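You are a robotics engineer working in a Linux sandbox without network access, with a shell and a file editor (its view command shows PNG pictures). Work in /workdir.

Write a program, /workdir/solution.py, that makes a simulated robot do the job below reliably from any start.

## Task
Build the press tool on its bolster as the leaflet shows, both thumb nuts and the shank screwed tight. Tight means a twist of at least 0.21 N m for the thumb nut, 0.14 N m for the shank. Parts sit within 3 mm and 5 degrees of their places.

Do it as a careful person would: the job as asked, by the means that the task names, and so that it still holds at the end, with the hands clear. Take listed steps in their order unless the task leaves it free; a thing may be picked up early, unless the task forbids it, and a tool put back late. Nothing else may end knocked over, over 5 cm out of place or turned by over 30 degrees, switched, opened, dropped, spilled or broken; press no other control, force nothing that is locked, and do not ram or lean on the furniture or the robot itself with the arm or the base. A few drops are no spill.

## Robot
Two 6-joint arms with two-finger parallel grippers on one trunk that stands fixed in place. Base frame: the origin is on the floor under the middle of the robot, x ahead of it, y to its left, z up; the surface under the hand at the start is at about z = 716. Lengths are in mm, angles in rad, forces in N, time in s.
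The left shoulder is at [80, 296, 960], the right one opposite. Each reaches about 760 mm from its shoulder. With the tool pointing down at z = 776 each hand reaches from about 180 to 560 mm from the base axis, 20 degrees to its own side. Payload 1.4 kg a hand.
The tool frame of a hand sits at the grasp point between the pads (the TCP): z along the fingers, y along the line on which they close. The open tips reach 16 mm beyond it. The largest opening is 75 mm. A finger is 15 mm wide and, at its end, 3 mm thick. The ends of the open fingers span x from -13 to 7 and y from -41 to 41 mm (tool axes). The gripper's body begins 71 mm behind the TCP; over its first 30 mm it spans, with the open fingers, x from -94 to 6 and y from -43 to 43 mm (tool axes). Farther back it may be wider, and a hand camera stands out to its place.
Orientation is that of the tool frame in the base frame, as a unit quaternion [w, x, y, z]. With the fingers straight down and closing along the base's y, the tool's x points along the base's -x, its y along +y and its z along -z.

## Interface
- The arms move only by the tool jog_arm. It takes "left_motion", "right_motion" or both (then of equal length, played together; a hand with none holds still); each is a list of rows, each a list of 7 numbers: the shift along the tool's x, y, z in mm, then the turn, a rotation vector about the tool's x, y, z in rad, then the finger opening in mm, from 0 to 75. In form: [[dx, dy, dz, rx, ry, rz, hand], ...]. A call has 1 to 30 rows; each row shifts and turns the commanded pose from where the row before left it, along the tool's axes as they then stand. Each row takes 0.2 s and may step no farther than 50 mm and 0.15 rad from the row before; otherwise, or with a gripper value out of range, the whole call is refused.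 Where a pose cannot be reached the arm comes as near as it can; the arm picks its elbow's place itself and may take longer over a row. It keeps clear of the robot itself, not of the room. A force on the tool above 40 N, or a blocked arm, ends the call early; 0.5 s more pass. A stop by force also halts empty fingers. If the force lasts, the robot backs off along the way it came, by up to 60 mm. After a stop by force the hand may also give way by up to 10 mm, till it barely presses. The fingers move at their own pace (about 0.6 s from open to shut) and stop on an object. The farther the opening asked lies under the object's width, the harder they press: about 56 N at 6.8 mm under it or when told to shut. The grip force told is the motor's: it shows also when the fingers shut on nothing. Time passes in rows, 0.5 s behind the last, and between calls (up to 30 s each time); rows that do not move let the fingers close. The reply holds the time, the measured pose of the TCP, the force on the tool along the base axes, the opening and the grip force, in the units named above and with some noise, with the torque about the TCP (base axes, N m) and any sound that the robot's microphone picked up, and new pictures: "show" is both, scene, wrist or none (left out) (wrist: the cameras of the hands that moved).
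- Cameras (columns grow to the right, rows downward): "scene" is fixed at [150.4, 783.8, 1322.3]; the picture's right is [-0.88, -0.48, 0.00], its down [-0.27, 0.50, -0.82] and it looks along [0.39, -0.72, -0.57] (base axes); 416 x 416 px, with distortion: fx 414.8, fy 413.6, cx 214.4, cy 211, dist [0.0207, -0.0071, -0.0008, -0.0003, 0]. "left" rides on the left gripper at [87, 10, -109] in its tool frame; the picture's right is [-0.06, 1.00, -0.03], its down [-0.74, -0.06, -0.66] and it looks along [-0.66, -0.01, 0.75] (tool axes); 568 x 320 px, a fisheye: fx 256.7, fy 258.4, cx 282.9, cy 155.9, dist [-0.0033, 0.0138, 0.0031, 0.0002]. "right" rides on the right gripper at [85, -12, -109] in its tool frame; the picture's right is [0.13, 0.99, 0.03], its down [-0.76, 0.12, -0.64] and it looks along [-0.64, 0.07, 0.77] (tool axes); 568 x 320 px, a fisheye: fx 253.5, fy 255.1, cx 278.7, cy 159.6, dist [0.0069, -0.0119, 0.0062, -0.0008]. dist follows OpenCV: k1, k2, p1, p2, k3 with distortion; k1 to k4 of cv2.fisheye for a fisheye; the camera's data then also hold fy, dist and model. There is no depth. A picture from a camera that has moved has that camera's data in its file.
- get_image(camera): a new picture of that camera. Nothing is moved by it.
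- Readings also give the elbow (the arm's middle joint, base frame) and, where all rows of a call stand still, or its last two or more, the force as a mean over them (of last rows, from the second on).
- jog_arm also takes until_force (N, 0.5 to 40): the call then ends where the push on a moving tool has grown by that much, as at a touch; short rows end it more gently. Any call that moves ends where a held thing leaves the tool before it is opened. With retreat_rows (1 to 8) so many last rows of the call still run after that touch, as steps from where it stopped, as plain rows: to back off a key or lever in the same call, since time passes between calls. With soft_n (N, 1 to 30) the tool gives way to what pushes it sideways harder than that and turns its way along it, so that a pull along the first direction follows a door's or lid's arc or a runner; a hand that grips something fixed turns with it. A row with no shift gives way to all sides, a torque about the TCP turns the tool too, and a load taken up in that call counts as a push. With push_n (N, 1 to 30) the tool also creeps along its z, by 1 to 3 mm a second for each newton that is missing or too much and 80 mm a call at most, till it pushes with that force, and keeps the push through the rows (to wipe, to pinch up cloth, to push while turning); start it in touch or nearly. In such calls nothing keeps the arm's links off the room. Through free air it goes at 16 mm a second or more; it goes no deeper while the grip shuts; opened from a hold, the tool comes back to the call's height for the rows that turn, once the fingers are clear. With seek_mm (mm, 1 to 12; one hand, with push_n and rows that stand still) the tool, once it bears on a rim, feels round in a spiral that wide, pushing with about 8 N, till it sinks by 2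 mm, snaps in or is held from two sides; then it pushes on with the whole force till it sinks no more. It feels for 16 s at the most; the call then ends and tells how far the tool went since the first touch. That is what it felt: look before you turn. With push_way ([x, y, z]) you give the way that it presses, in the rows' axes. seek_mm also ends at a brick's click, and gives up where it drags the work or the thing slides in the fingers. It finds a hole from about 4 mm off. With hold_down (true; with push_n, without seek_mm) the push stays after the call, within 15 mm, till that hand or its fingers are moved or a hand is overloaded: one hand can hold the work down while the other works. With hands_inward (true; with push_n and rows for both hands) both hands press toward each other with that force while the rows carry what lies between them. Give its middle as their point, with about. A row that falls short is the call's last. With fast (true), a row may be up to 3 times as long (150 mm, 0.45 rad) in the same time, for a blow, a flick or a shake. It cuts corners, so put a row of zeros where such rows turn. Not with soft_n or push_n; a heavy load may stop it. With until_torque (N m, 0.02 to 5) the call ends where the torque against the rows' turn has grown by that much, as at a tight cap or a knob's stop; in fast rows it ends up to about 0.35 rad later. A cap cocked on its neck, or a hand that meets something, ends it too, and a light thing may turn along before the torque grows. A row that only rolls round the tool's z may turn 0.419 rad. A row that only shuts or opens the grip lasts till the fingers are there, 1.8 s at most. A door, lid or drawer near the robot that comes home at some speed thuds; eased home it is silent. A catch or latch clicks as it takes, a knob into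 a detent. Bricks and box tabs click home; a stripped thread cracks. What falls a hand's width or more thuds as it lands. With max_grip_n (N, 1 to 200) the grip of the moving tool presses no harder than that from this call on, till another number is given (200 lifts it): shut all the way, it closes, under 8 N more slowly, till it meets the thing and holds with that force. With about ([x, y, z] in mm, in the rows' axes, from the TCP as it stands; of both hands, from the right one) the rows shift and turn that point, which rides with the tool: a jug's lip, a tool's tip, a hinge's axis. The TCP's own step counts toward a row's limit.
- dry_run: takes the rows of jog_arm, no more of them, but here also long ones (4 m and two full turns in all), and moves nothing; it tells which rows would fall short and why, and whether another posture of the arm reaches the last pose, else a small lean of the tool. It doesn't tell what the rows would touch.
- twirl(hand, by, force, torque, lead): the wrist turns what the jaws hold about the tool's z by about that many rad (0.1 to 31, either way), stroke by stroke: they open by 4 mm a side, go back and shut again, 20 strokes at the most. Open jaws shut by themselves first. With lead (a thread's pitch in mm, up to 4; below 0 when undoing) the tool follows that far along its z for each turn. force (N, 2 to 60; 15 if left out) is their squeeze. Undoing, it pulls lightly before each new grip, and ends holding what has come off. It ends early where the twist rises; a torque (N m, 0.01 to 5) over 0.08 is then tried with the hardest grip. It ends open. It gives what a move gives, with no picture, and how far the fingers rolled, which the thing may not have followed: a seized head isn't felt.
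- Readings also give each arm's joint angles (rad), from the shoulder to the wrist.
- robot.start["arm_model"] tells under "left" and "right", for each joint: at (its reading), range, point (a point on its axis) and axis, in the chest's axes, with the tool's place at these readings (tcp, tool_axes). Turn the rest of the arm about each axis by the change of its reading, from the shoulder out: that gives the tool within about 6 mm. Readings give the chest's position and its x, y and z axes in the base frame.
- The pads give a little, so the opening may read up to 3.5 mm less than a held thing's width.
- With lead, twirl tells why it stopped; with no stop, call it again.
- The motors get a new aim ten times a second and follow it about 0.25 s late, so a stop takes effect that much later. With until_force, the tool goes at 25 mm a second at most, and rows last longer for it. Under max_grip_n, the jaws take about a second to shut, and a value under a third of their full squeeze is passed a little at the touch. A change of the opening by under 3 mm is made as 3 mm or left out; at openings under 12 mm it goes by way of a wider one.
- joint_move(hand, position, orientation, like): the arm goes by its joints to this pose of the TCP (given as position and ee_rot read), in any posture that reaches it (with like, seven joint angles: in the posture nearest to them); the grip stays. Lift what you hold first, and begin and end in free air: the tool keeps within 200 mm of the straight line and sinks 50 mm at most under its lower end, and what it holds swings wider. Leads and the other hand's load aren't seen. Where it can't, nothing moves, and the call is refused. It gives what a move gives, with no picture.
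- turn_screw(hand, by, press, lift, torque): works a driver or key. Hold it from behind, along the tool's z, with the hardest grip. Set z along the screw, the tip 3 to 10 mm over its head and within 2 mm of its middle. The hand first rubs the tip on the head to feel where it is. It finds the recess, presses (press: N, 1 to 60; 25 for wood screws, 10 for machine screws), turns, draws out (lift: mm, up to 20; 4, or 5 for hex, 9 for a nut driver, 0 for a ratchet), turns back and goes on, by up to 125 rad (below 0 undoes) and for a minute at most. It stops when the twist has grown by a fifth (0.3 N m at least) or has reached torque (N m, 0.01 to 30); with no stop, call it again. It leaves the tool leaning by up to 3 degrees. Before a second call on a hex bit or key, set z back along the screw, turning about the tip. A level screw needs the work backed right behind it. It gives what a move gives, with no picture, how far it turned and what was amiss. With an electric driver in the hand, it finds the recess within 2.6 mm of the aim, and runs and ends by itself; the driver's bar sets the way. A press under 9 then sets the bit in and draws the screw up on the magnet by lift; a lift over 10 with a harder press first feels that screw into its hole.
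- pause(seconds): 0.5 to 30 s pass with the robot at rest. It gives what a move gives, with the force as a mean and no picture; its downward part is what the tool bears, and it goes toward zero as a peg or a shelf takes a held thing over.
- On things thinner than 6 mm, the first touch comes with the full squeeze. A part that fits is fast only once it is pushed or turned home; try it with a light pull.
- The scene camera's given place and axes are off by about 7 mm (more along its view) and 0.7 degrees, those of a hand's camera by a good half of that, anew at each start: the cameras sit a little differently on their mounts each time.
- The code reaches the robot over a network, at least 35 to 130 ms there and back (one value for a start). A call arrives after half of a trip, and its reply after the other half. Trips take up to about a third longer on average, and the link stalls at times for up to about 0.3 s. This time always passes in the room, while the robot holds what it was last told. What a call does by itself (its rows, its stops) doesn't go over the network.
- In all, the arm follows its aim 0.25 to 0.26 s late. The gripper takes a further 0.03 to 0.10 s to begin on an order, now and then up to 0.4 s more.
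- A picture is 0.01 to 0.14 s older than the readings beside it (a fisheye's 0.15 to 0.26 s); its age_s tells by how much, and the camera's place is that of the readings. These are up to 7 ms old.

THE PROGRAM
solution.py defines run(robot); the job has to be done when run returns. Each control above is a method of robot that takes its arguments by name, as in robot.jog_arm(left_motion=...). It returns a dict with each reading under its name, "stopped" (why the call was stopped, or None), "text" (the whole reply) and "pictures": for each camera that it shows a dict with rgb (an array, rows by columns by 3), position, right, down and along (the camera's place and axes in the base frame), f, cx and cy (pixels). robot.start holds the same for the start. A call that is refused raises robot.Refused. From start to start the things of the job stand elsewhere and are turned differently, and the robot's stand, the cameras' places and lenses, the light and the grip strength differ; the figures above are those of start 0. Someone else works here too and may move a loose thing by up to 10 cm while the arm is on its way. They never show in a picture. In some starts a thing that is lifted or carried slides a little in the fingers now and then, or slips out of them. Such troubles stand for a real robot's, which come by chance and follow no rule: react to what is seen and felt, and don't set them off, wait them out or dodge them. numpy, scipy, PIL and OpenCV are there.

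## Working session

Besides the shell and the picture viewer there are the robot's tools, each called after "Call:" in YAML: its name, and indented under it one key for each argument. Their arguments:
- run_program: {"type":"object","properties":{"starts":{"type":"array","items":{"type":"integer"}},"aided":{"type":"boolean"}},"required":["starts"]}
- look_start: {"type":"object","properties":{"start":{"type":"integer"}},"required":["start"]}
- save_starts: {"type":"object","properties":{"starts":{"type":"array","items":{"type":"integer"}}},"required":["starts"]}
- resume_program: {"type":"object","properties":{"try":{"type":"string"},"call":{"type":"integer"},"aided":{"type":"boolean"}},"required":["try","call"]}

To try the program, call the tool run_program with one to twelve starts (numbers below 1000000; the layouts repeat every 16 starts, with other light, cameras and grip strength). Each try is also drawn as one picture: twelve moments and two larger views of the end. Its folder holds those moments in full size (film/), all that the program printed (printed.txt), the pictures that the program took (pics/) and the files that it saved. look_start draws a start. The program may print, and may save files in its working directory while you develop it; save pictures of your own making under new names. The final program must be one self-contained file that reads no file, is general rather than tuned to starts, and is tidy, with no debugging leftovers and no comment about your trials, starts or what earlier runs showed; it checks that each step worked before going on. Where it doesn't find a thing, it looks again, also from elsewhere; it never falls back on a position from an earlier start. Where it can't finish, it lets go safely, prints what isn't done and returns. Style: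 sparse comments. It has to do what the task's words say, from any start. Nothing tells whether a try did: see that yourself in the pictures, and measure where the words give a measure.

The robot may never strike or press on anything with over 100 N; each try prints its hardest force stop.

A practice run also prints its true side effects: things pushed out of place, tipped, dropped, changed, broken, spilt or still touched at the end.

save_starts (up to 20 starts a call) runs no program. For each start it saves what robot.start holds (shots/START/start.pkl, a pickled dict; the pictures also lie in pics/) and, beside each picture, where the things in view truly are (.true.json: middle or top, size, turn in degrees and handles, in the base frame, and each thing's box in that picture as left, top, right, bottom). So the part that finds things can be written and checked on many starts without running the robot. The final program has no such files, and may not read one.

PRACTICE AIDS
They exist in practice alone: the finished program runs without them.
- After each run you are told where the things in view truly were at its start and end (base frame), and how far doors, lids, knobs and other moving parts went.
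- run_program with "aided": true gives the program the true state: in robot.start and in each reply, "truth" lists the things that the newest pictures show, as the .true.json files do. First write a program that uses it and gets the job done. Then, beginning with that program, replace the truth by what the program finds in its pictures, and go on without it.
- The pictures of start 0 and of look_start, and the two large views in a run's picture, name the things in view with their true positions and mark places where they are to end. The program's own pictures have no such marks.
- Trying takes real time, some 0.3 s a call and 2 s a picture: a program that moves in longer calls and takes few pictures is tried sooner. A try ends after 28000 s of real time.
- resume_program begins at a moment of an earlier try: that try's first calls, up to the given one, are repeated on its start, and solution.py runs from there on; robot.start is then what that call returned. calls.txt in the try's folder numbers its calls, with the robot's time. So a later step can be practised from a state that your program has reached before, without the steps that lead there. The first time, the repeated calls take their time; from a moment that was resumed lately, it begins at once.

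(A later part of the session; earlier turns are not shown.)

```bash
cd /workdir && wc -l src/*.py && ls exp/cache | head -30
```

```text
   126 src/a_geom.py
   189 src/b_view.py
   188 src/c_model.py
   178 src/d_calib.py
   204 src/e_parts.py
   259 src/f_bench.py
   199 src/g_arm.py
   340 src/h_plan.py
   340 src/i_hand.py
   118 src/j_screw.py
   253 src/k_job.py
    95 src/z_dev.py
  2489 total
b0.pkl
b1.pkl
b10.pkl
b100.pkl
b102.pkl
b104.pkl
b108.pkl
b109.pkl
b11.pkl
b110.pkl
b111.pkl
b2.pkl
b3.pkl
b4.pkl
b5.pkl
b6.pkl
b7.pkl
b8.pkl
b9.pkl
b96.pkl
b97.pkl
b98.pkl
balls.npy
dims0.pkl
dims6.pkl
dimsb0.pkl
dimsb6.pkl
free_192.pkl
free_193.pkl
free_195.pkl
```

```bash
cd /workdir && cat src/c_model.py && cat src/d_calib.py
```

```text
# ---------------------------------------------------------------- the arm's model

JOINTS = [0, 1, 3, 4, 5, 6]
MIDWAY = np.array([0, 0.5, 1.5, 1.1, 1.57, 0])
FRICTION = np.array([7, 28, 17, 13, 14, 14]) * 1e-3  # how far a joint trails its command
STIFFNESS = np.array([80, 80, 80, 10, 10, 10]) * 1e3  # N mm / rad
BENCH_HEIGHT = 720.0
TIP = 15.5
WRIST = np.array([-44, 0, -166.3])
SHOULDER_OFFSET, UPPER_ARM, FOREARM, WRIST_LINK, STRAIGHT_ELBOW = 20.0, 264.0, 252.2, 74.0, 0.24

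# Rows: joint offset, give under weight, give under drive, gear error, slack, base pose, flange pose, stretch,
# and a shift of the tool that holds as far as no joint has to turn by more than TAKE_UP for it.
TAKE_UP = 0.17
ERROR_MEAN = 1e-3 * np.array([[0, 10, 0, 0, 0, 0], [0, 0, 1, 6.9, 3.2, 0], [-0.4, -1.9, -0.8, -1.1, -1.1, -1.1],
                              [0, 11, 6.5, 4.5, 2.5, -2], [2.2, 0, 0, 2.3, 2, 2.1], [0, 0, -3e3, 0, -17, 0],
                              [0, 0, 0, 1.4, -2.9, 0], [-2, 0, 0, 0, 0, 0], [0] * 6])
ERROR_SPREAD = 1e-3 * np.array([[25, 20, 20, 50, 35, 50], [0.1, 1.5, 2.5, 3, 2.5, 0.1], [0.3] * 6, [3, 8, 8, 6, 5, 2],
                                [0.6] * 6, [2e3, 2e3, 12e3, 10, 10, 1], [3e3, 3e3, 5e3, 8, 8, 8], [6, 2, 2, 3, 4, 2],
                                [14e3, 8e3, 8e3, 1, 1, 1]])

# A finger's outline as its camera sees it, with y counted from the pad.
FINGER_OUTLINE = np.array([[-40.8, 0, -34.3], [-8.3, 0, 14.5], [4.8, 0, 15.1], [7.3, 1.85, 12.0],
                           [7.3, 6.6, -14.8], [6.9, 19.2, -44.0], [8.5, 22.8, -57.3]])
FINGER = [[(x, y, TIP) for x in (-8.5, 6) for y in (0, 2.5)] + [(x, y, -15) for x in (-28, 7) for y in (0, 7)],
          [(x, y, -15) for x in (-28, 7) for y in (0, 7)]
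          + [(7, 20, -44), (-48, 14, -44), *corners((-62, 8), (0, 23), (-58, -71))],
          corners((-94, -60), (0, 12), (-58, -71))]

# Balls that cover the arm: (link, share of its length, offset, radius), (x, y, z, radius), and one for the camera.
LINK_BALLS = np.array([[1, 0.5, 0, 45], [1, 0.75, 0, 45], [2, 0, 0, 51], [2, 0.17, 45, 45], [2, 0.34, 43, 46],
                       [2, 0.5, 37, 40], [2, 0.67, 24, 40], [2, 0.84, 17, 47], [3, 0, -4, 54], [3, 1, 27, 40]])
HAND_BALLS = np.array([[-49, 0, -158, 24], [-39, 0, -112, 38], [-74, 18, -75, 24], [-74, -18, -75, 24], [-10, 22, -69, 18],
                       [-10, -22, -69, 18], [-34, 0, -34, 17], [-6, 0, -28, 17], [1, 0, 12, 5], [47, 0, -126, 4]])
BALL_RADII = np.array([*LINK_BALLS[:, 3], *HAND_BALLS[:, 3], 12])
FINGERS = {side: [Solid(np.array(points) * [1, side, 1]) for points in FINGER] for side in (1, -1)}


def camera_pose(picture):
    return frame(picture["position"], rot(rotvec(np.array([picture[k] for k in ("right", "down", "along")]).T)))


class ArmModel:
    """Where the tool is read to be, and where it truly is, for given motor angles."""

    def __init__(self, side, start):
        given = start["arm_model"][side]
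        chest = np.array(start["chest position"]) - BENCH_HEIGHT * Z
        self.side = side
        self.zero = np.array(given["at"])[JOINTS]
        self.limits = np.array(given["range"])[JOINTS].T
        self.pivots = np.array(given["point"])[JOINTS] + chest
        self.axes = unit(np.array(given["axis"])[JOINTS])
        self.home = frame(given["tcp"] + chest, rot(rotvec(np.array(given["tool_axes"]).T)))
        self.mount = inv(self.home) @ frame(-BENCH_HEIGHT * Z) @ camera_pose(start["pictures"][side])
        self.base = self.pivots[0] * [1, 1, 0]
        self.error = ERROR_MEAN.copy()
        self.error_cov = np.diag(ERROR_SPREAD.ravel() ** 2)
        self.bias = np.zeros(6)
        self.white = np.ones(3)
        eye = self.mount[:3, 3]
        self.housing = [Solid(corners((-94, 10), (-43, 43), (-66, -101))),
                        Solid(corners((-90, -10), (-34, 34), (-101, -200)))]
        self.camera = [Solid(corners((-14, 14), (-14, 14), (-28, 0))).at(self.mount),
                       Solid(corners((-12, eye[0] + 8), (eye[1] - 8, eye[1] + 8), (eye[2] - 22, eye[2] - 3)))]

    def chain(self, q):
        """The tool's pose as read, its Jacobian and the joints' places."""
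        R, t = np.eye(3), np.zeros(3)
        axes, pivots = np.empty((2, 6, 3))
        for i, (axis, pivot, angle) in enumerate(zip(self.axes, self.pivots, q - self.zero)):
            axes[i], pivots[i] = R @ axis, R @ pivot + t
            R = R @ rot(axis * angle)
            t = pivots[i] - R @ pivot
        T = frame(t, R) @ self.home
        return T, np.vstack([cross(axes, T[:3, 3] - pivots).T, axes.T]), pivots

    def weight(self, q):
        """The torque that the arm's own weight puts on each joint, in N m."""
        T, J, pivots = self.chain(q)
        centres = np.vstack([(pivots[1:4] + pivots[2:5]) / 2, pivots[5] + 30 * T[:3, 2]])
        borne = np.array([1.5, 1.0, 0.5, 1.1]) * (np.array([1, 2, 3, 5]) >= np.arange(6)[:, None])
        levers = borne @ centres - borne.sum(1)[:, None] * pivots
        return 9.81e-3 * (cross(levers, -Z) * J[3:].T).sum(1)

    def error_terms(self, q, lead):
        weight = self.weight(q)
        slack = np.tanh((weight - 1e-3 * STIFFNESS * lead) / 0.12)
        return np.array([np.ones(6), weight, lead / FRICTION, q - MIDWAY, slack])

    def take_up(self, q):
        """The turns of the joints that shift the tool, and their slopes by that shift."""
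        slopes = inv(self.chain(q)[1])
        turns = slopes @ self.error[8]
        k = abs(turns).argmax()
        if abs(turns[k]) < TAKE_UP:
            return turns, slopes
        share = TAKE_UP / abs(turns[k])
        return share * turns, share * (slopes - np.outer(turns, slopes[k]) / turns[k])

    def true_pose(self, q, lead=0.0, slopes=False):
        """The tool's true pose; lead is how far the joints' commands are ahead of them."""
        terms, (turns, by_shift) = self.error_terms(q, lead), self.take_up(q)
        T, J, pivots = self.chain(q + turns + (self.error[:5] * terms).sum(0))
        base, flange, stretch = self.error[5:8]
        by_stretch = np.kron(np.eye(6, 3), (T[:3, 3] - self.base - 300 * X)[:2])
        T = nudged(T, base[:3] + by_stretch[:3] @ stretch, base[3:], pivots[0]) @ frame(flange[:3], rot(flange[3:]))
        if not slopes:
            return nudged(T, self.bias[:3], self.bias[3:])
        by_base = np.eye(6)
        by_base[:3, 3:] = cross(np.eye(3), T[:3, 3] - pivots[0]).T
        by_flange = np.kron(np.eye(2), T[:3, :3])
        return T, np.hstack([*(J * term for term in terms), by_base, by_flange, by_stretch, J @ by_shift])

    def postures(self, T):
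        """Rough joint angles for any number of tool poses, in closed form."""
        T = nudged(np.eye(4), -self.error[5, :3], -self.error[5, 3:], self.pivots[0]) @ T
        q = self.ideal_postures(T)
        turns = q - self.ideal_postures(frame(-self.error[8, :3]) @ T)
        return q - self.error[0] - turns / np.maximum(1, abs(turns).max(-1, keepdims=True) / TAKE_UP)

    def ideal_postures(self, T):
        wrist = T[..., :3, :3] @ (WRIST - self.error[6, :3]) + T[..., :3, 3] - self.base
        out, way = unit(wrist * [1, 1, 0]), self.axes[0, 2]
        across = np.einsum("...i,...ij->j...", cross(Z, out), T[..., :3, :3])
        pitch = np.arctan2((out * T[..., :3, 2]).sum(-1), T[..., 2, 2]) % (2 * np.pi)
        span = (wrist[..., 2] - self.pivots[1, 2] + 1j * (norm(wrist[..., :2]) - SHOULDER_OFFSET)
                - WRIST_LINK * np.exp(1j * pitch))
        bend = np.arccos(((abs(span) ** 2 - UPPER_ARM ** 2 - FOREARM ** 2) / (2 * UPPER_ARM * FOREARM)).clip(-1, 1))
        shoulder, elbow = np.angle(span / (UPPER_ARM + FOREARM * np.exp(1j * bend))), bend + STRAIGHT_ELBOW
        return np.stack([way * np.arctan2(out[..., 1], out[..., 0]), shoulder, elbow, pitch - shoulder - elbow,
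                         np.arccos(way * across[2].clip(-1, 1)), way * np.arctan2(*across[:2])], -1)

    def solve(self, T, lead=0.0):
        """Motor angles that truly put the tool at T."""
        q, scale = self.postures(T), np.array([1, 1, 1, 250, 250, 250])
        for _ in range(15):
            q[2] = max(q[2], STRAIGHT_ELBOW + 0.1)
            miss = offset(self.true_pose(q, lead), T) * scale
            if norm(miss) < 0.05:
                return q
            J = self.chain(q + self.take_up(q)[0] / 2)[1] * scale[:, None]
            q += solve(J.T @ J + 4 * np.eye(6), J.T @ miss).clip(-0.3, 0.3)
        raise Trouble(f"the {self.side} arm cannot reach that far")

    def leeway(self, q):
        """How far the nearest joint is from its limit, or the elbow from nearly straight."""
        return np.minimum(np.minimum(q - self.limits[0], self.limits[1] - q).min(-1), q[..., 2] - STRAIGHT_ELBOW - 0.22)

    def hand(self, gap):
        return [solid.at(frame(side * gap / 2 * Y)) for side in (1, -1) for solid in FINGERS[side]] + self.housing

    def balls(self, q):
        """Centres of the balls that cover the arm, as the robot reads it."""
        T, _, pivots = self.chain(q)
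        links = LINK_BALLS[:, 0].astype(int)
        along = pivots[links + 1] - pivots[links]
        outward = unit(cross(along, cross(Z, pivots[1] - pivots[0])))
        return np.vstack([pivots[links] + LINK_BALLS[:, 1:2] * along + LINK_BALLS[:, 2:3] * outward,
                          carry(T, HAND_BALLS[:, :3]), carry(T @ self.mount, [3, 2, -16])])

    def fit_mount(self, pictures):
        """Corrects the camera's place and colour cast by the fingers in (picture, opening) pairs."""
        def outline(gap, guess, x):
            ends = [(FINGER_OUTLINE + (gap + 0.4 + x[6]) / 2 * Y) * [1, side, 1] for side in (1, -1)]
            lines = [segment(a, b, 2.2) for e in ends for a, b in list(zip(e, e[1:]))[0 if gap > 30 else 2:]]
            points, tangents = (np.vstack(column) for column in zip(*lines))
            return carry(nudged(np.eye(4), guess + x[:3], x[3:6], self.mount[:3, 3]), points), tangents

        def fit(guess):
            x, share = fit_outlines(
                lambda x: [(view, *outline(gap, guess, x), lambda y, gap=gap: outline(gap, guess, y)[0]) for view, gap in views],
                [4, 3, 4, 0.005, 0.005, 0.005, 0.3], (14, 10, 7, 5, 3, 2, 2, 1.5))
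            return share, nudged(np.eye(4), guess + x[:3], x[3:6], self.mount[:3, 3])

        views = [(View(picture, self.mount), gap) for picture, gap in pictures]
        fits = [fit(guess) for guess in sorted(corners((0, -6, 6), (0, -5, 5, -10, 10), (0, -8, 8)), key=norm)]
        best = max(share for share, _ in fits)
        note("MOUNT", best, fits[0][0])
        if best < 0.5:
            raise Trouble(f"the {self.side} camera does not make out its fingers")
        self.mount = inv(next(motion for share, motion in fits if share > best - 0.03)) @ self.mount
        face = corners([7], (-12, -9, 9, 12), (-40, -45, -50))
        grey = np.median([view.sample(view.pixels(face + np.sign(face) * gap / 2 * Y)[None])
                          for view, gap in ((View(p, self.mount), gap) for p, gap in pictures)], (1, 2)).sum(0)
        self.white = grey / grey.mean()


# ---------------------------------------------------------------- calibration on the bench's knots

PLAN_CORNER, PLAN_SHAPE = np.array([60, -700]), (840, 1440)
WARP = np.array([25, 0.05, 0.05, 1.5e-4, 1.5e-4, 1.5e-4])  # shift, stretch and bend of an uncalibrated plan
WOBBLE = np.array([0.6, 0.6, 0.5, 0.002, 0.002, 0.002])  # what the arm's model leaves unexplained


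def find_knots(view):
    """Pixels of small dark spots with plain wood all round."""
    rgb, valid = view.plan(PLAN_CORNER, PLAN_SHAPE)
    log = np.log(rgb + 6)
    light = log[..., :2].mean(-1)
    smooth, warmth = blur(light, 1.8), blur(log[..., 0] - log[..., 2], 2)
    spot = blur(light, 4.5) - smooth
    valid = cv2.erode(valid.astype(np.uint8), np.ones((23, 23)), borderValue=0) > 0
    rows, cols = np.nonzero((spot == cv2.dilate(spot, np.ones((9, 9)))) & (spot > 0.014) & (spot < 0.25) & valid)
    ring = (9 * spokes(24)).round().astype(int)
    found = []
    for i, j in zip(rows, cols):
        around = i + ring[:, 0], j + ring[:, 1]
        ray = np.array([*(PLAN_CORNER + [i, j]), 0]) - view.eye
        if (np.ptp(smooth[around]) > min(0.3, 7 * spot[i, j]) or smooth[around].min() < smooth[i, j] + 0.015
                or warmth[around].min() < 0.12 or np.ptp(warmth[around]) > 0.2
                or norm(ray) > 560 or -ray[2] < 0.4 * norm(ray)):
            continue
        s = spot[i - 1:i + 2, j - 1:j + 2]
        twist = (s[0, 2] + s[2, 0] - s[0, 0] - s[2, 2]) / 4
        bend = np.array([[2 * s[1, 1] - s[0, 1] - s[2, 1], twist], [twist, 2 * s[1, 1] - s[1, 0] - s[1, 2]]])
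        weak, strong = np.linalg.eigvalsh(bend)
        if weak > strong / 4.5:
            shift = solve(bend, [s[2, 1] - s[0, 1], s[1, 2] - s[1, 0]]) / 2
            found.append([*(PLAN_CORNER + [i, j] + shift), 0])
    return view.pixels(np.array(found).reshape(-1, 3))


def match_spots(a, b, doubt):
    """Index pairs of the spots that two plans have in common, warped against each other by about doubt times WARP.

    Each possible pair seeds a guess at the warp, which grows by the likeliest further pair; the best guess wins.
    """
    i, j = np.nonzero(norm(a[:, None] - b) < 3 * WARP[0] * doubt)
    if len(i) < 4:
        return np.zeros((0, 2), int)
    x, y = (a[i] - a[i].mean(0)).T
    basis = np.column_stack([x ** 0, x, y, x * x, x * y, y * y]) * WARP * doubt
    misses, cov = np.tile(b[j] - a[i], (len(i), 1, 1)), np.tile(np.eye(6), (len(i), 1, 1))
    (taken, barred), odds = np.zeros((2, len(i), len(i)), bool), np.zeros(len(i))
    seeds = chosen = np.arange(len(i))
    while len(seeds):
        taken[seeds, chosen] = True
        barred[seeds] |= (i[chosen, None] == i) | (j[chosen, None] == j)
        pull = np.einsum("sij,sj->si", cov[seeds], basis[chosen])
        gain = pull / ((pull * basis[chosen]).sum(1, keepdims=True) + 0.25)
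        misses[seeds] -= (gain @ basis.T)[..., None] * misses[seeds, chosen][:, None]
        cov[seeds] -= gain[..., None] * pull[:, None]
        variance = ((basis @ cov[seeds]) * basis).sum(-1) + 0.25
        merits = (np.log(80 / variance) - norm(misses[seeds]) ** 2 / (2 * variance)) * ~barred[seeds]
        odds[seeds] += merits.max(1)
        seeds, chosen = seeds[merits.max(1) > 0], merits.argmax(1)[merits.max(1) > 0]
    return np.column_stack([i, j])[taken[odds.argmax()] & (odds.max() > 10)]


class Shot(View):
    """A hand camera's picture with the arm's state when it was taken."""

    def __init__(self, picture, arm, q, lead, gap, other_hand=()):
        super().__init__(picture, None, white=arm.white)
        self.arm, self.q, self.lead, self.gap, self.other_hand = arm, q, lead, gap, list(other_hand)
        self.wobble = arm.bias.copy()
        self.settle()

    @cached_property
    def knots(self):
        return find_knots(self)

    @property
    def spots(self):
        return self.on_level(self.knots)[:, :2]

    def settle(self):
        T, self.slopes = self.arm.true_pose(self.q, self.lead, slopes=True)
        self.tool = nudged(T, self.wobble[:3], self.wobble[3:])
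        self.T = self.tool @ self.arm.mount
        self.blockers = [solid.at(self.tool) for solid in self.arm.hand(self.gap)] + self.other_hand

    def move(self, motion):
        self.wobble = offset(self.arm.true_pose(self.q, self.lead, slopes=True)[0], motion @ self.tool)
        self.arm.bias = self.wobble.copy()
        self.settle()

    def sightings(self, which, marks, width):
        """Weighted pixel misses of knots, and their slopes by the tool's pose and by the marks."""
        marks = np.column_stack([marks, np.zeros(len(marks))])
        pixels = self.pixels(marks)
        miss = self.knots[which] - pixels
        weight = (3 / (1 + (norm(miss) / width) ** 2))[:, None]
        by_mark = np.stack([(self.pixels(marks + 0.01 * e) - pixels) * 100 * weight for e in np.eye(3)], -1)
        by_pose = np.concatenate([-by_mark, cross(by_mark, (marks - self.tool[:3, 3])[:, None])], -1)
        return (miss * weight).ravel(), by_pose.reshape(-1, 6), by_mark[..., :2]


def adjust(shots, links, rounds, width):
    """Bundle adjustment of the arms' errors and the linked knots; returns the knots' places."""
    arms = list(dict.fromkeys(shot.arm for shot in shots))
    places = np.vstack([shot.spots for shot in shots])
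    graph = sparse.coo_matrix((np.ones(len(links)), np.array(links).T), (len(places),) * 2)
    label = connected_components(graph, directed=False)[1]
    kept = np.flatnonzero(np.bincount(label) >= 2)
    marks = np.array([np.median(places[label == k], 0) for k in kept])
    labels = np.split(label, np.cumsum([len(shot.knots) for shot in shots])[:-1])
    n = ERROR_MEAN.size
    spread = np.concatenate([ERROR_SPREAD.ravel()] * len(arms) + [WOBBLE] * len(shots) + [np.full(marks.size, 50)])
    first_shot, first_mark = n * len(arms), len(spread) - marks.size
    for narrow in np.geomspace(width, 0.6, rounds):
        state = np.concatenate([(arm.error - ERROR_MEAN).ravel() for arm in arms]
                               + [shot.wobble for shot in shots] + [np.zeros(marks.size)])
        H, g = np.diag(spread ** -2), -state / spread ** 2
        for k, (shot, seen) in enumerate(zip(shots, labels)):
            which = np.flatnonzero(np.isin(seen, kept))
            index = np.searchsorted(kept, seen[which])
            miss, by_pose, by_mark = shot.sightings(which, marks[index], narrow)
            J = np.zeros((len(miss), len(spread)))
            J[:, n * arms.index(shot.arm):][:, :n] = by_pose @ shot.slopes
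            J[:, first_shot + 6 * k:][:, :6] = by_pose
            for row, m in enumerate(index):
                J[2 * row:2 * row + 2, first_mark + 2 * m:][:, :2] = by_mark[row]
            H, g = H + J.T @ J, g + J.T @ miss
        step = solve(H, g)
        marks += step[first_mark:].reshape(-1, 2)
        for k, arm in enumerate(arms):
            arm.error += step[n * k:][:n].reshape(-1, 6)
        for k, shot in enumerate(shots):
            shot.wobble += step[first_shot + 6 * k:][:6]
            shot.settle()
    covariance = inv(H[:first_mark, :first_mark])
    for k, arm in enumerate(arms):
        arm.error_cov = covariance[n * k:, n * k:][:n, :n]
    return marks


def calibrate(shots):
    """Calibrates the arms on their pictures; returns the map of knots."""
    first = np.cumsum([0] + [len(shot.knots) for shot in shots])
    for doubt, rounds in ((1.0, 12), (0.3, 8)):
        pairs = itertools.combinations(zip(first, [shot.spots for shot in shots]), 2)
        links = np.vstack([match_spots(a, b, doubt) + [i, j] for (i, a), (j, b) in pairs])
        if len(links) < 30:
            raise Trouble("the bench shows too few marks to calibrate on")
        adjust(shots, links, rounds, 25 * doubt)
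    for radius in (2, 1.5):
        tree = cKDTree(np.vstack([shot.spots for shot in shots]))
        marks = adjust(shots, sorted(tree.query_pairs(radius)), 4, radius)
    return marks


def locate(shot, marks, slack=1.0):
    """Refines a shot's pose on the map of knots; unless slack is raised, its arm's model learns from it."""
    arm = shot.arm
    own = np.diag((WOBBLE * slack) ** 2)
    prior = inv(shot.slopes @ arm.error_cov @ shot.slopes.T + own)
    tree, pairs = cKDTree(marks), match_spots(shot.spots, marks, 0.3)
    for radius in (30, 8, 3, 2, 1.5, 1.5)[not len(pairs):]:
        gap, nearest = tree.query(shot.spots)
        which = np.flatnonzero(gap < min(radius, 5))
        which, nearest = pairs.T if radius > 3 and len(pairs) else (which, nearest[which])
        miss, J, _ = shot.sightings(which, marks[nearest], 0.4 * radius)
        shot.wobble += solve(J.T @ J + prior, J.T @ miss - prior @ shot.wobble)
        shot.settle()
    if slack == 1 and len(which) >= 6:
        gain = arm.error_cov @ shot.slopes.T @ prior
        learnt = gain @ shot.wobble
        arm.error += learnt.reshape(-1, 6)
        arm.error_cov = arm.error_cov - gain @ (inv(prior) - inv(J.T @ J + prior)) @ gain.T
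        shot.wobble -= shot.slopes @ learnt
    arm.bias = shot.wobble.copy()
    return len(which)
```

```bash
cd /workdir/exp && cat off.py && cat t82.py && cat t84.py && cat t87.py && cat t33.py && cat t20.py && cat par.sh
```

```text
# offline helpers: load sources, build calibrated surveys
import pickle,glob,sys,time,json,os
sys.path.insert(0,'/workdir/exp')
from mont import mont
for f in sorted(glob.glob('/workdir/src/[a-z]_*.py')): exec(compile(open(f).read(),f,'exec'))
np.set_printoptions(precision=2,suppress=True,linewidth=200)
def readq(arm,o):
    q=np.array(o[arm.side+'_joint angles'])[JOINTS];T,J,_=arm.chain(q)
    w=np.array([10,10,10,1e3,1e3,1e3]);m=offset(T,frame(o[arm.side+'_position']-BENCH_HEIGHT*Z,quat_matrix(o[arm.side+'_ee_rot'])))*w;J=J*w[:,None]
    return q+np.linalg.solve(J.T@J+1e6*np.eye(6),J.T@m)
def load_survey(s,fresh=False):
    fn=f'/workdir/exp/cache/s{s}.pkl'
    if os.path.exists(fn) and not fresh: return pickle.load(open(fn,'rb'))
    log=pickle.load(open(f'/workdir/runs/006_start{s}/log.pkl','rb'));st=log[0][2];shots=[];arms=[]
    for h in('left','right'):
        arm=ArmModel(h,st);V=[];arms.append(arm)
        for n,k,o in log:
            if 'left_position' in o: last=o
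            if n=='get_image' and k['camera']==h: V.append((o['pictures'][h],last))
        assert arm.fit_mount([(V[i][0],V[i][1][h+'_finger_gap']) for i in(2,3,7,8,9)])
        for p,o in V:
            if o[h+'_finger_gap']<5:
                q=readq(arm,o);shots.append(Shot(p,arm,q,o['qc'][h]-q,0))
    marks=calibrate(shots)
    os.makedirs('/workdir/exp/cache',exist_ok=True)
    r=(arms,shots,marks,st['truth']);pickle.dump(r,open(fn,'wb'));return r
def u8(a,g=1.): return (255*(np.clip(a,0,255)/255)**g).astype(np.uint8)[...,::-1].copy()
def note(*a): pass
def mosaic(shots,b,step=1.6,z=8):
    xs=np.arange(110,860,step);ys=np.arange(-680,680,step);g=corners(xs,ys,[z]).reshape(len(xs),len(ys),3);t=0;n=1e-9
    for v in shots:
        px=v.pixels(g);r=v.eye-g;w=v.sample(px,v.open_pixels).clip(0,1).round()*(r[...,2]/norm(r))**8*(200/norm(r))**2
        t=t+w[...,None]*v.sample(px);n=n+w[...,None]
    im=u8(t/n,0.8)
    P=lambda p:((p[:,[1,0]]-[ys[0],xs[0]])/step).round().astype(np.int32)
    for p in b.parts:
        cv2.polylines(im,[cv2.convexHull(P(p.skin+4*unit(p.skin-p.centre)))],True,(255,0,255),1)
    cv2.polylines(im,[cv2.convexHull(P(b.leaflet.points))],True,(0,255,255),1)
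    for c in cv2.findContours((b.margin>0).astype(np.uint8),cv2.RETR_LIST,cv2.CHAIN_APPROX_NONE)[0]:
        cv2.polylines(im,[P(CELLS[c[:,0,1],c[:,0,0]])],True,(255,255,0),1)
    return im
def overlay(v,parts,k=3,centre=None,r=60,cols=None,size=None):
    im=cv2.resize(u8(v.rgb,0.8),None,fx=k,fy=k,interpolation=cv2.INTER_CUBIC)
    for i,p in enumerate(parts):
        for u in (v.pixels(p.outline(v,parts)[0])+.5)*k-.5:
            if np.isfinite(u).all(): cv2.circle(im,(int(round(u[0])),int(round(u[1]))),0 if k<4 else 1,(0,255,255) if cols is None else cols[i],-1)
    if centre is not None:
        c=(v.pixels(centre)+.5)*k;im=cv2.getRectSubPix(im,(int(2*r*k),int(2*r*k)),(round(c[0])+.5,round(c[1])+.5))
    return im
def crops(shots,p,n=4,mm=45,size=260,parts=()):
    p=np.array(p,float);out=[]
    for v in nearest_views(shots,p,n):
        r=mm*256/norm(v.eye-p);out.append(cv2.resize(overlay(v,list(parts),size/2/r,p,r),(size,size)))
    return out
def renew(parts,size):
    shapes={n:Shape(k,size) for n,k in KINDS.items()}
    for p in parts:
        p.shape=shapes[p.name];p.put(p.T)
def fit_dims(name,size,cases,reaches=(3,2,1.5,1.5,1.5),pose_sd=(2,2,1,.006,.006,.03),fixed=()):
    """cases: list of (views, part, others): each has its own 6-dof pose; dims shared; + edge bias px"""
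    kind=KINDS[name];slots=[]
    for fi,field in enumerate(('blocks','rounds','bores')):
        arr=np.array(getattr(kind,field),float)
        for i,r in enumerate(arr):
            for j in range(len(r)):
                if r[j]==0 or (fi>0 and j<2) or (fi==2 and j==3 and r[j]>0 and name in('bolster','rack')): continue
                lev=j>=len(r)-2
                key=('z',r[j]) if lev else (field,j,r[j])
                if key not in [k for k,_ in slots]: slots.append((key,[]))
                dict(slots)[key].append((field,i,j))
    nd=len(slots)
    def mk(d):
        a={f:np.array(getattr(kind,f),float) for f in('blocks','rounds','bores')}
        for (k,ws),v in zip(slots,d):
            for f,i,j in ws:a[f][i,j]+=v
        return kind._replace(**a)
    d=np.zeros(nd+1)+1e-3;xs=np.zeros((len(cases),6));T0=[p.T for _,p,_ in cases]
    sd=np.r_[[1e-3 if k in fixed or k[-1] in fixed else 1. for k,_ in slots],0.5,np.tile(pose_sd,len(cases))]
    for reach in reaches:
        JJ=[];M=[];W=[];cache={}
        for c,(views,part,others) in enumerate(cases):
            sz=size[c] if np.ndim(size) else size
            if sz not in cache: cache[sz]=[Shape(mk(d[:nd]+e),sz) for e in np.vstack([np.zeros(nd),1e-5*np.eye(nd)])]
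            S=cache[sz];T=nudged(T0[c],xs[c,:3],xs[c,3:])
            for v in views:
                o=[]
                for s in S: part.shape=s;part.put(T);o.append(part.outline(v,others))
                part.shape=S[0];part.put(T)
                P,t=o[0]
                if not len(P) or any(len(a)!=len(P) for a,_ in o): continue
                px,nm=v.normals(P,t);m,w=v.edges(px,nm,reach)
                e=px+m[:,None]*nm;a=norm(v.sample((e+1.5*nm)[None]))[0];b=norm(v.sample((e-1.5*nm)[None]))[0];sg=(a-b)/(a+b)
                J=np.zeros((len(P),len(sd)))
                for k in range(nd): J[:,k]=((v.pixels(o[k+1][0])-px)*nm).sum(1)/1e-5
                J[:,nd]=sg
                for k in range(6):
                    u=np.eye(6)[k]*1e-5;J[:,nd+1+6*c+k]=((v.pixels(carry(nudged(T,u[:3],u[3:])@inv(T),P))-px)*nm).sum(1)/1e-5
                JJ.append(J);M.append(m-sg*d[nd]);W.append(w)
        J=np.vstack(JJ);m=np.concatenate(M);w=np.concatenate(W);x=np.r_[d,xs.ravel()];st=0*x
        for width in np.linspace(reach,.3*reach,5):
            ww=8*w/(1+((m-J@st)/width)**2)**2;H=(J.T*ww)@J+np.diag(sd**-2.);st=np.linalg.solve(H,(J.T*ww)@m-x/sd**2)
        d+=st[:nd+1];xs+=st[nd+1:].reshape(-1,6)
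    e=np.sqrt(np.diag(np.linalg.inv(H)))
    print(name,len(cases),' '.join(f'{k[0][:2]}{k[-1]:g}>{k[-1]+v:.2f}({s:.2f})' for (k,_),v,s in zip(slots,d,e) if s>2e-3),'bias %.2f'%d[nd],'rms %.2f'%np.sqrt((ww*(m-J@st)**2).sum()/ww.sum()))
    return xs
def survey_of(s):
    """(arms, shots, marks) of a start: from the newest survey dump, else the 006 cache"""
    f=sorted(glob.glob(f'/workdir/runs/0[3-9]?_start{s}/*_survey.pkl'))
    if f:
        job,shots=undump(open(f[-1],'rb').read());return job.arms,shots,job.bench.marks,job.bench
    arms,shots,marks,truth=load_survey(s)
    for a in arms:
        a.__class__=Arm;a.sign=1 if a.side=='left' else -1;a.held=None;a.grasp=np.eye(4)
    arms[0].partner,arms[1].partner=arms[::-1]
    return arms,shots,marks,None
exec(open('/workdir/exp/off.py').read())
def fresh(d):
    b,shots=undump(open(glob.glob(f'/workdir/runs/{d}/*_survey.pkl')[0],'rb').read())
    for a in b.arms: a.was=a.error;a.error=ERROR_MEAN.copy();a.bias[:]=0
    for s in shots: s.wobble[:]=0;s.settle()
    return b,shots
if __name__=='__main__':
  for d in sys.argv[1:]:
    b,shots=fresh(d)
    print(d,[len(s.knots) for s in shots])
    first = np.cumsum([0] + [len(shot.knots) for shot in shots])
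    for r in range(2):
        places = [shot.on_level(shot.knots)[:, :2].copy() for shot in shots]
        m={(a,c):match_spots(places[a],places[c]) for a in range(len(shots)) for c in range(a)}
        print(' cross',[(k,len(v),np.mean([places[k[0]][i]-places[k[1]][j] for i,j in v],0).round().tolist()) for k,v in m.items() if v and shots[k[0]].arm is not shots[k[1]].arm])
        print(' deg',[sum(1 for k,v in m.items() if v and a in k) for a in range(len(shots))])
        links=[(first[a]+i,first[c]+j) for (a,c),v in m.items() for i,j in v]
        adjust(shots,links,12,25)
        for a in b.arms: print('  ',a.error[0]*1e3,a.error[5]*[1,1,1,1e3,1e3,1e3],a.error[6]*[1,1,1,1e3,1e3,1e3])
    for a in b.arms: print(' was',a.was[0]*1e3,a.was[5]*[1,1,1,1e3,1e3,1e3],a.was[6]*[1,1,1,1e3,1e3,1e3])
exec(open('/workdir/exp/t82.py').read().split('if __name__')[0])
rng=np.random.default_rng(0)
for d in sys.argv[1:]:
    out=[]
    for keep in (1,0.6):
        b,shots=fresh(d);t=time.time()
        for s in shots: s.knots=s.knots[rng.random(len(s.knots))<keep]
        try: marks=calibrate(shots)
        except Trouble: out.append('FAIL');continue
        tree=cKDTree(marks)
        n=[int((tree.query(x.spots)[0]<1.5).sum()) for x in shots]
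        if keep==1:
            ref=[s.tool for s in shots]
            for a in b.arms: a.error,a.was=a.was,a.error
            old=max(norm(offset(s.arm.true_pose(s.q,s.lead),s.tool)[:3]) for s in shots)
            out.append(f'marks {len(marks)} min {sorted(n)[:3]} sum {sum(n)} wob {max(norm(s.wobble/WOBBLE) for s in shots):.1f} vs old {old:.1f} t {time.time()-t:.1f}')
        else: out.append(f'| {max(norm(offset(T,s.tool)[:3]) for T,s in zip(ref,shots)):.1f} {sorted(n)[:3]}')
    print(d,*out,flush=True)
exec(open('/workdir/exp/t82.py').read().split('if __name')[0])
np.set_printoptions(precision=0)
for d in sys.argv[1:]:
        if not glob.glob(f'/workdir/runs/{d}/*_survey.pkl'): continue
        b,shots=fresh(d)
        marks=calibrate(shots)
        for a in b.arms:
            w=np.sqrt(np.mean([norm(s.wobble/WOBBLE)**2 for s in shots if s.arm is a]))
            f=lambda v:' '.join(f'{x:4.0f}' for x in v)
            print(f'{int(d[9:])%16:2d}',a.side[0],d[9:],f'w{w:.1f}','off',f(a.error[0]*1e3),'gear',f(a.error[3,:5]*1e3),'base',f(a.error[5,:5]*[1,1,1,1e3,1e3]),'str',f(a.error[7,[0,4]]*1e3))
from off import *
import off
L=[]
off.note=lambda *a:L.append(a)
for s in map(int,sys.argv[1:]):
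    arms,shots,marks,_=survey_of(s);off.calibrate=lambda shots:marks;L.clear()
    t=time.time();b=Bench(shots);b.find(shots,.24,False);b.find(shots,.2,True)
    pickle.dump(b,open(f'cache/b{s}.pkl','wb'))
    f=lambda a:f"{a[1]} {a[2]} {a[3][0]:.0f},{a[3][1]:.0f}"+(f",{a[3][2]:.0f}" if a[1]=='shank' else '')
    C=[a for a in L if a[0]=='cand']
    print(s,round(time.time()-t),round(b.size,3),b.missing() or '','; '.join(f(a) for a in C if a[4] and a[2]<0.4),'|','; '.join(f(a)+'*'*bool(a[5]) for a in C if not a[4] and (a[2]>0.4 or a[5] and a[2]>0.15)))
from off import *
import off,types
np.set_printoptions(precision=1)
L=[];off.note=lambda *a:L.append(a)
def fake(s):
    arms=survey_of(s)[0];b=pickle.load(open(f'cache/b{s}.pkl','rb'));b.built=b.named('bolster');b.missed=[]
    b.resize(b.size);renew(b.parts,b.size)
    for a in arms:
        a.__class__=Arm;a.sign=1 if a.side=='left' else -1;a.berths={"other arm":45,"body":25}
        a.parking=frame([200, 500 * a.sign, 230], tool_axes(0.9 * a.sign));a.held=None;a.grasp=np.eye(4)
        a.q=a.postures(a.parking);a.command=a.q.copy();a.gap=a.opening=0;a.bias[:]=0
    arms[0].partner,arms[1].partner=arms[::-1]
    return arms,b
def goal_of(bench,step,x):
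    return Builder.seat(types.SimpleNamespace(bench=bench),step,x)
if __name__=='__main__':
  for s in map(int,sys.argv[1:]):
    arms,bench=fake(s);size=bench.size;out=[];t=time.time()
    for step in STEPS:
        for x in step.places:
            goal=goal_of(bench,step,x)
            c=[p for p in bench.named(step.name) if p not in bench.built]
            if not c: continue
            part=min(c,key=lambda p:norm(p.T[:3,3]-goal.T[:3,3]));txt=[];cost=0
            for _ in range(8):
                stops=next(filter(None,next_moves(bench,arms,part,goal)),None)
                if not stops: txt.append('FAIL'+str(part.centre.round()));cost=99;break
                if isinstance(stops,Drag):
                    txt.append('DRAG'+str(stops.shift.round())+str([l[2] for l in L if l[0]=='  drags'][-1]).replace('None','-').replace(', ',''));cost+=9;part.put(nudged(part.T,stops.shift));continue
                a,b=stops;u=L[-1][2];cost+=u[0][3]+u[1][3]+2
                txt.append((a.part.name[:3]+'!')*(a.part is not part)+'LR'[u[0][1]]+str(u[0][2])+'^'*int(b.lift>0))
                a.part.put(b.seat.T)
                if b.seat is goal: break
            else: txt.append('LOOP')
            if cost>6.5: out.append(step.name[:3]+':'+'>'.join(txt)+f'({cost-2:.1f})')
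            part.put(goal.T);bench.built.append(part)
            if step.thread:
                try:
                    S=Screwing(bench,arms,part,goal,step.thread);out.append(f'[{L[-1][1]}{L[-1][2][0]}{np.degrees(L[-1][3]):.0f}]')
                except Failure: out.append('[NOSCREW]')
                part.put(goal.T@frame(-step.thread.length*Z))
    print(s%16,round(time.time()-t),*out)
#!/bin/bash
# par.sh script args... : splits args over two processes
export OMP_NUM_THREADS=1; s=$1; shift; n=$(( ($# + 1) / 2 ))
python $s "${@:1:$n}" > /tmp/a.txt 2>&1 & python $s "${@:$((n+1))}" > /tmp/b.txt 2>&1; wait; cat /tmp/a.txt /tmp/b.txt | sed 's/np.float64//g' | tr -d "'" | cut -c1-${W:-260}
```

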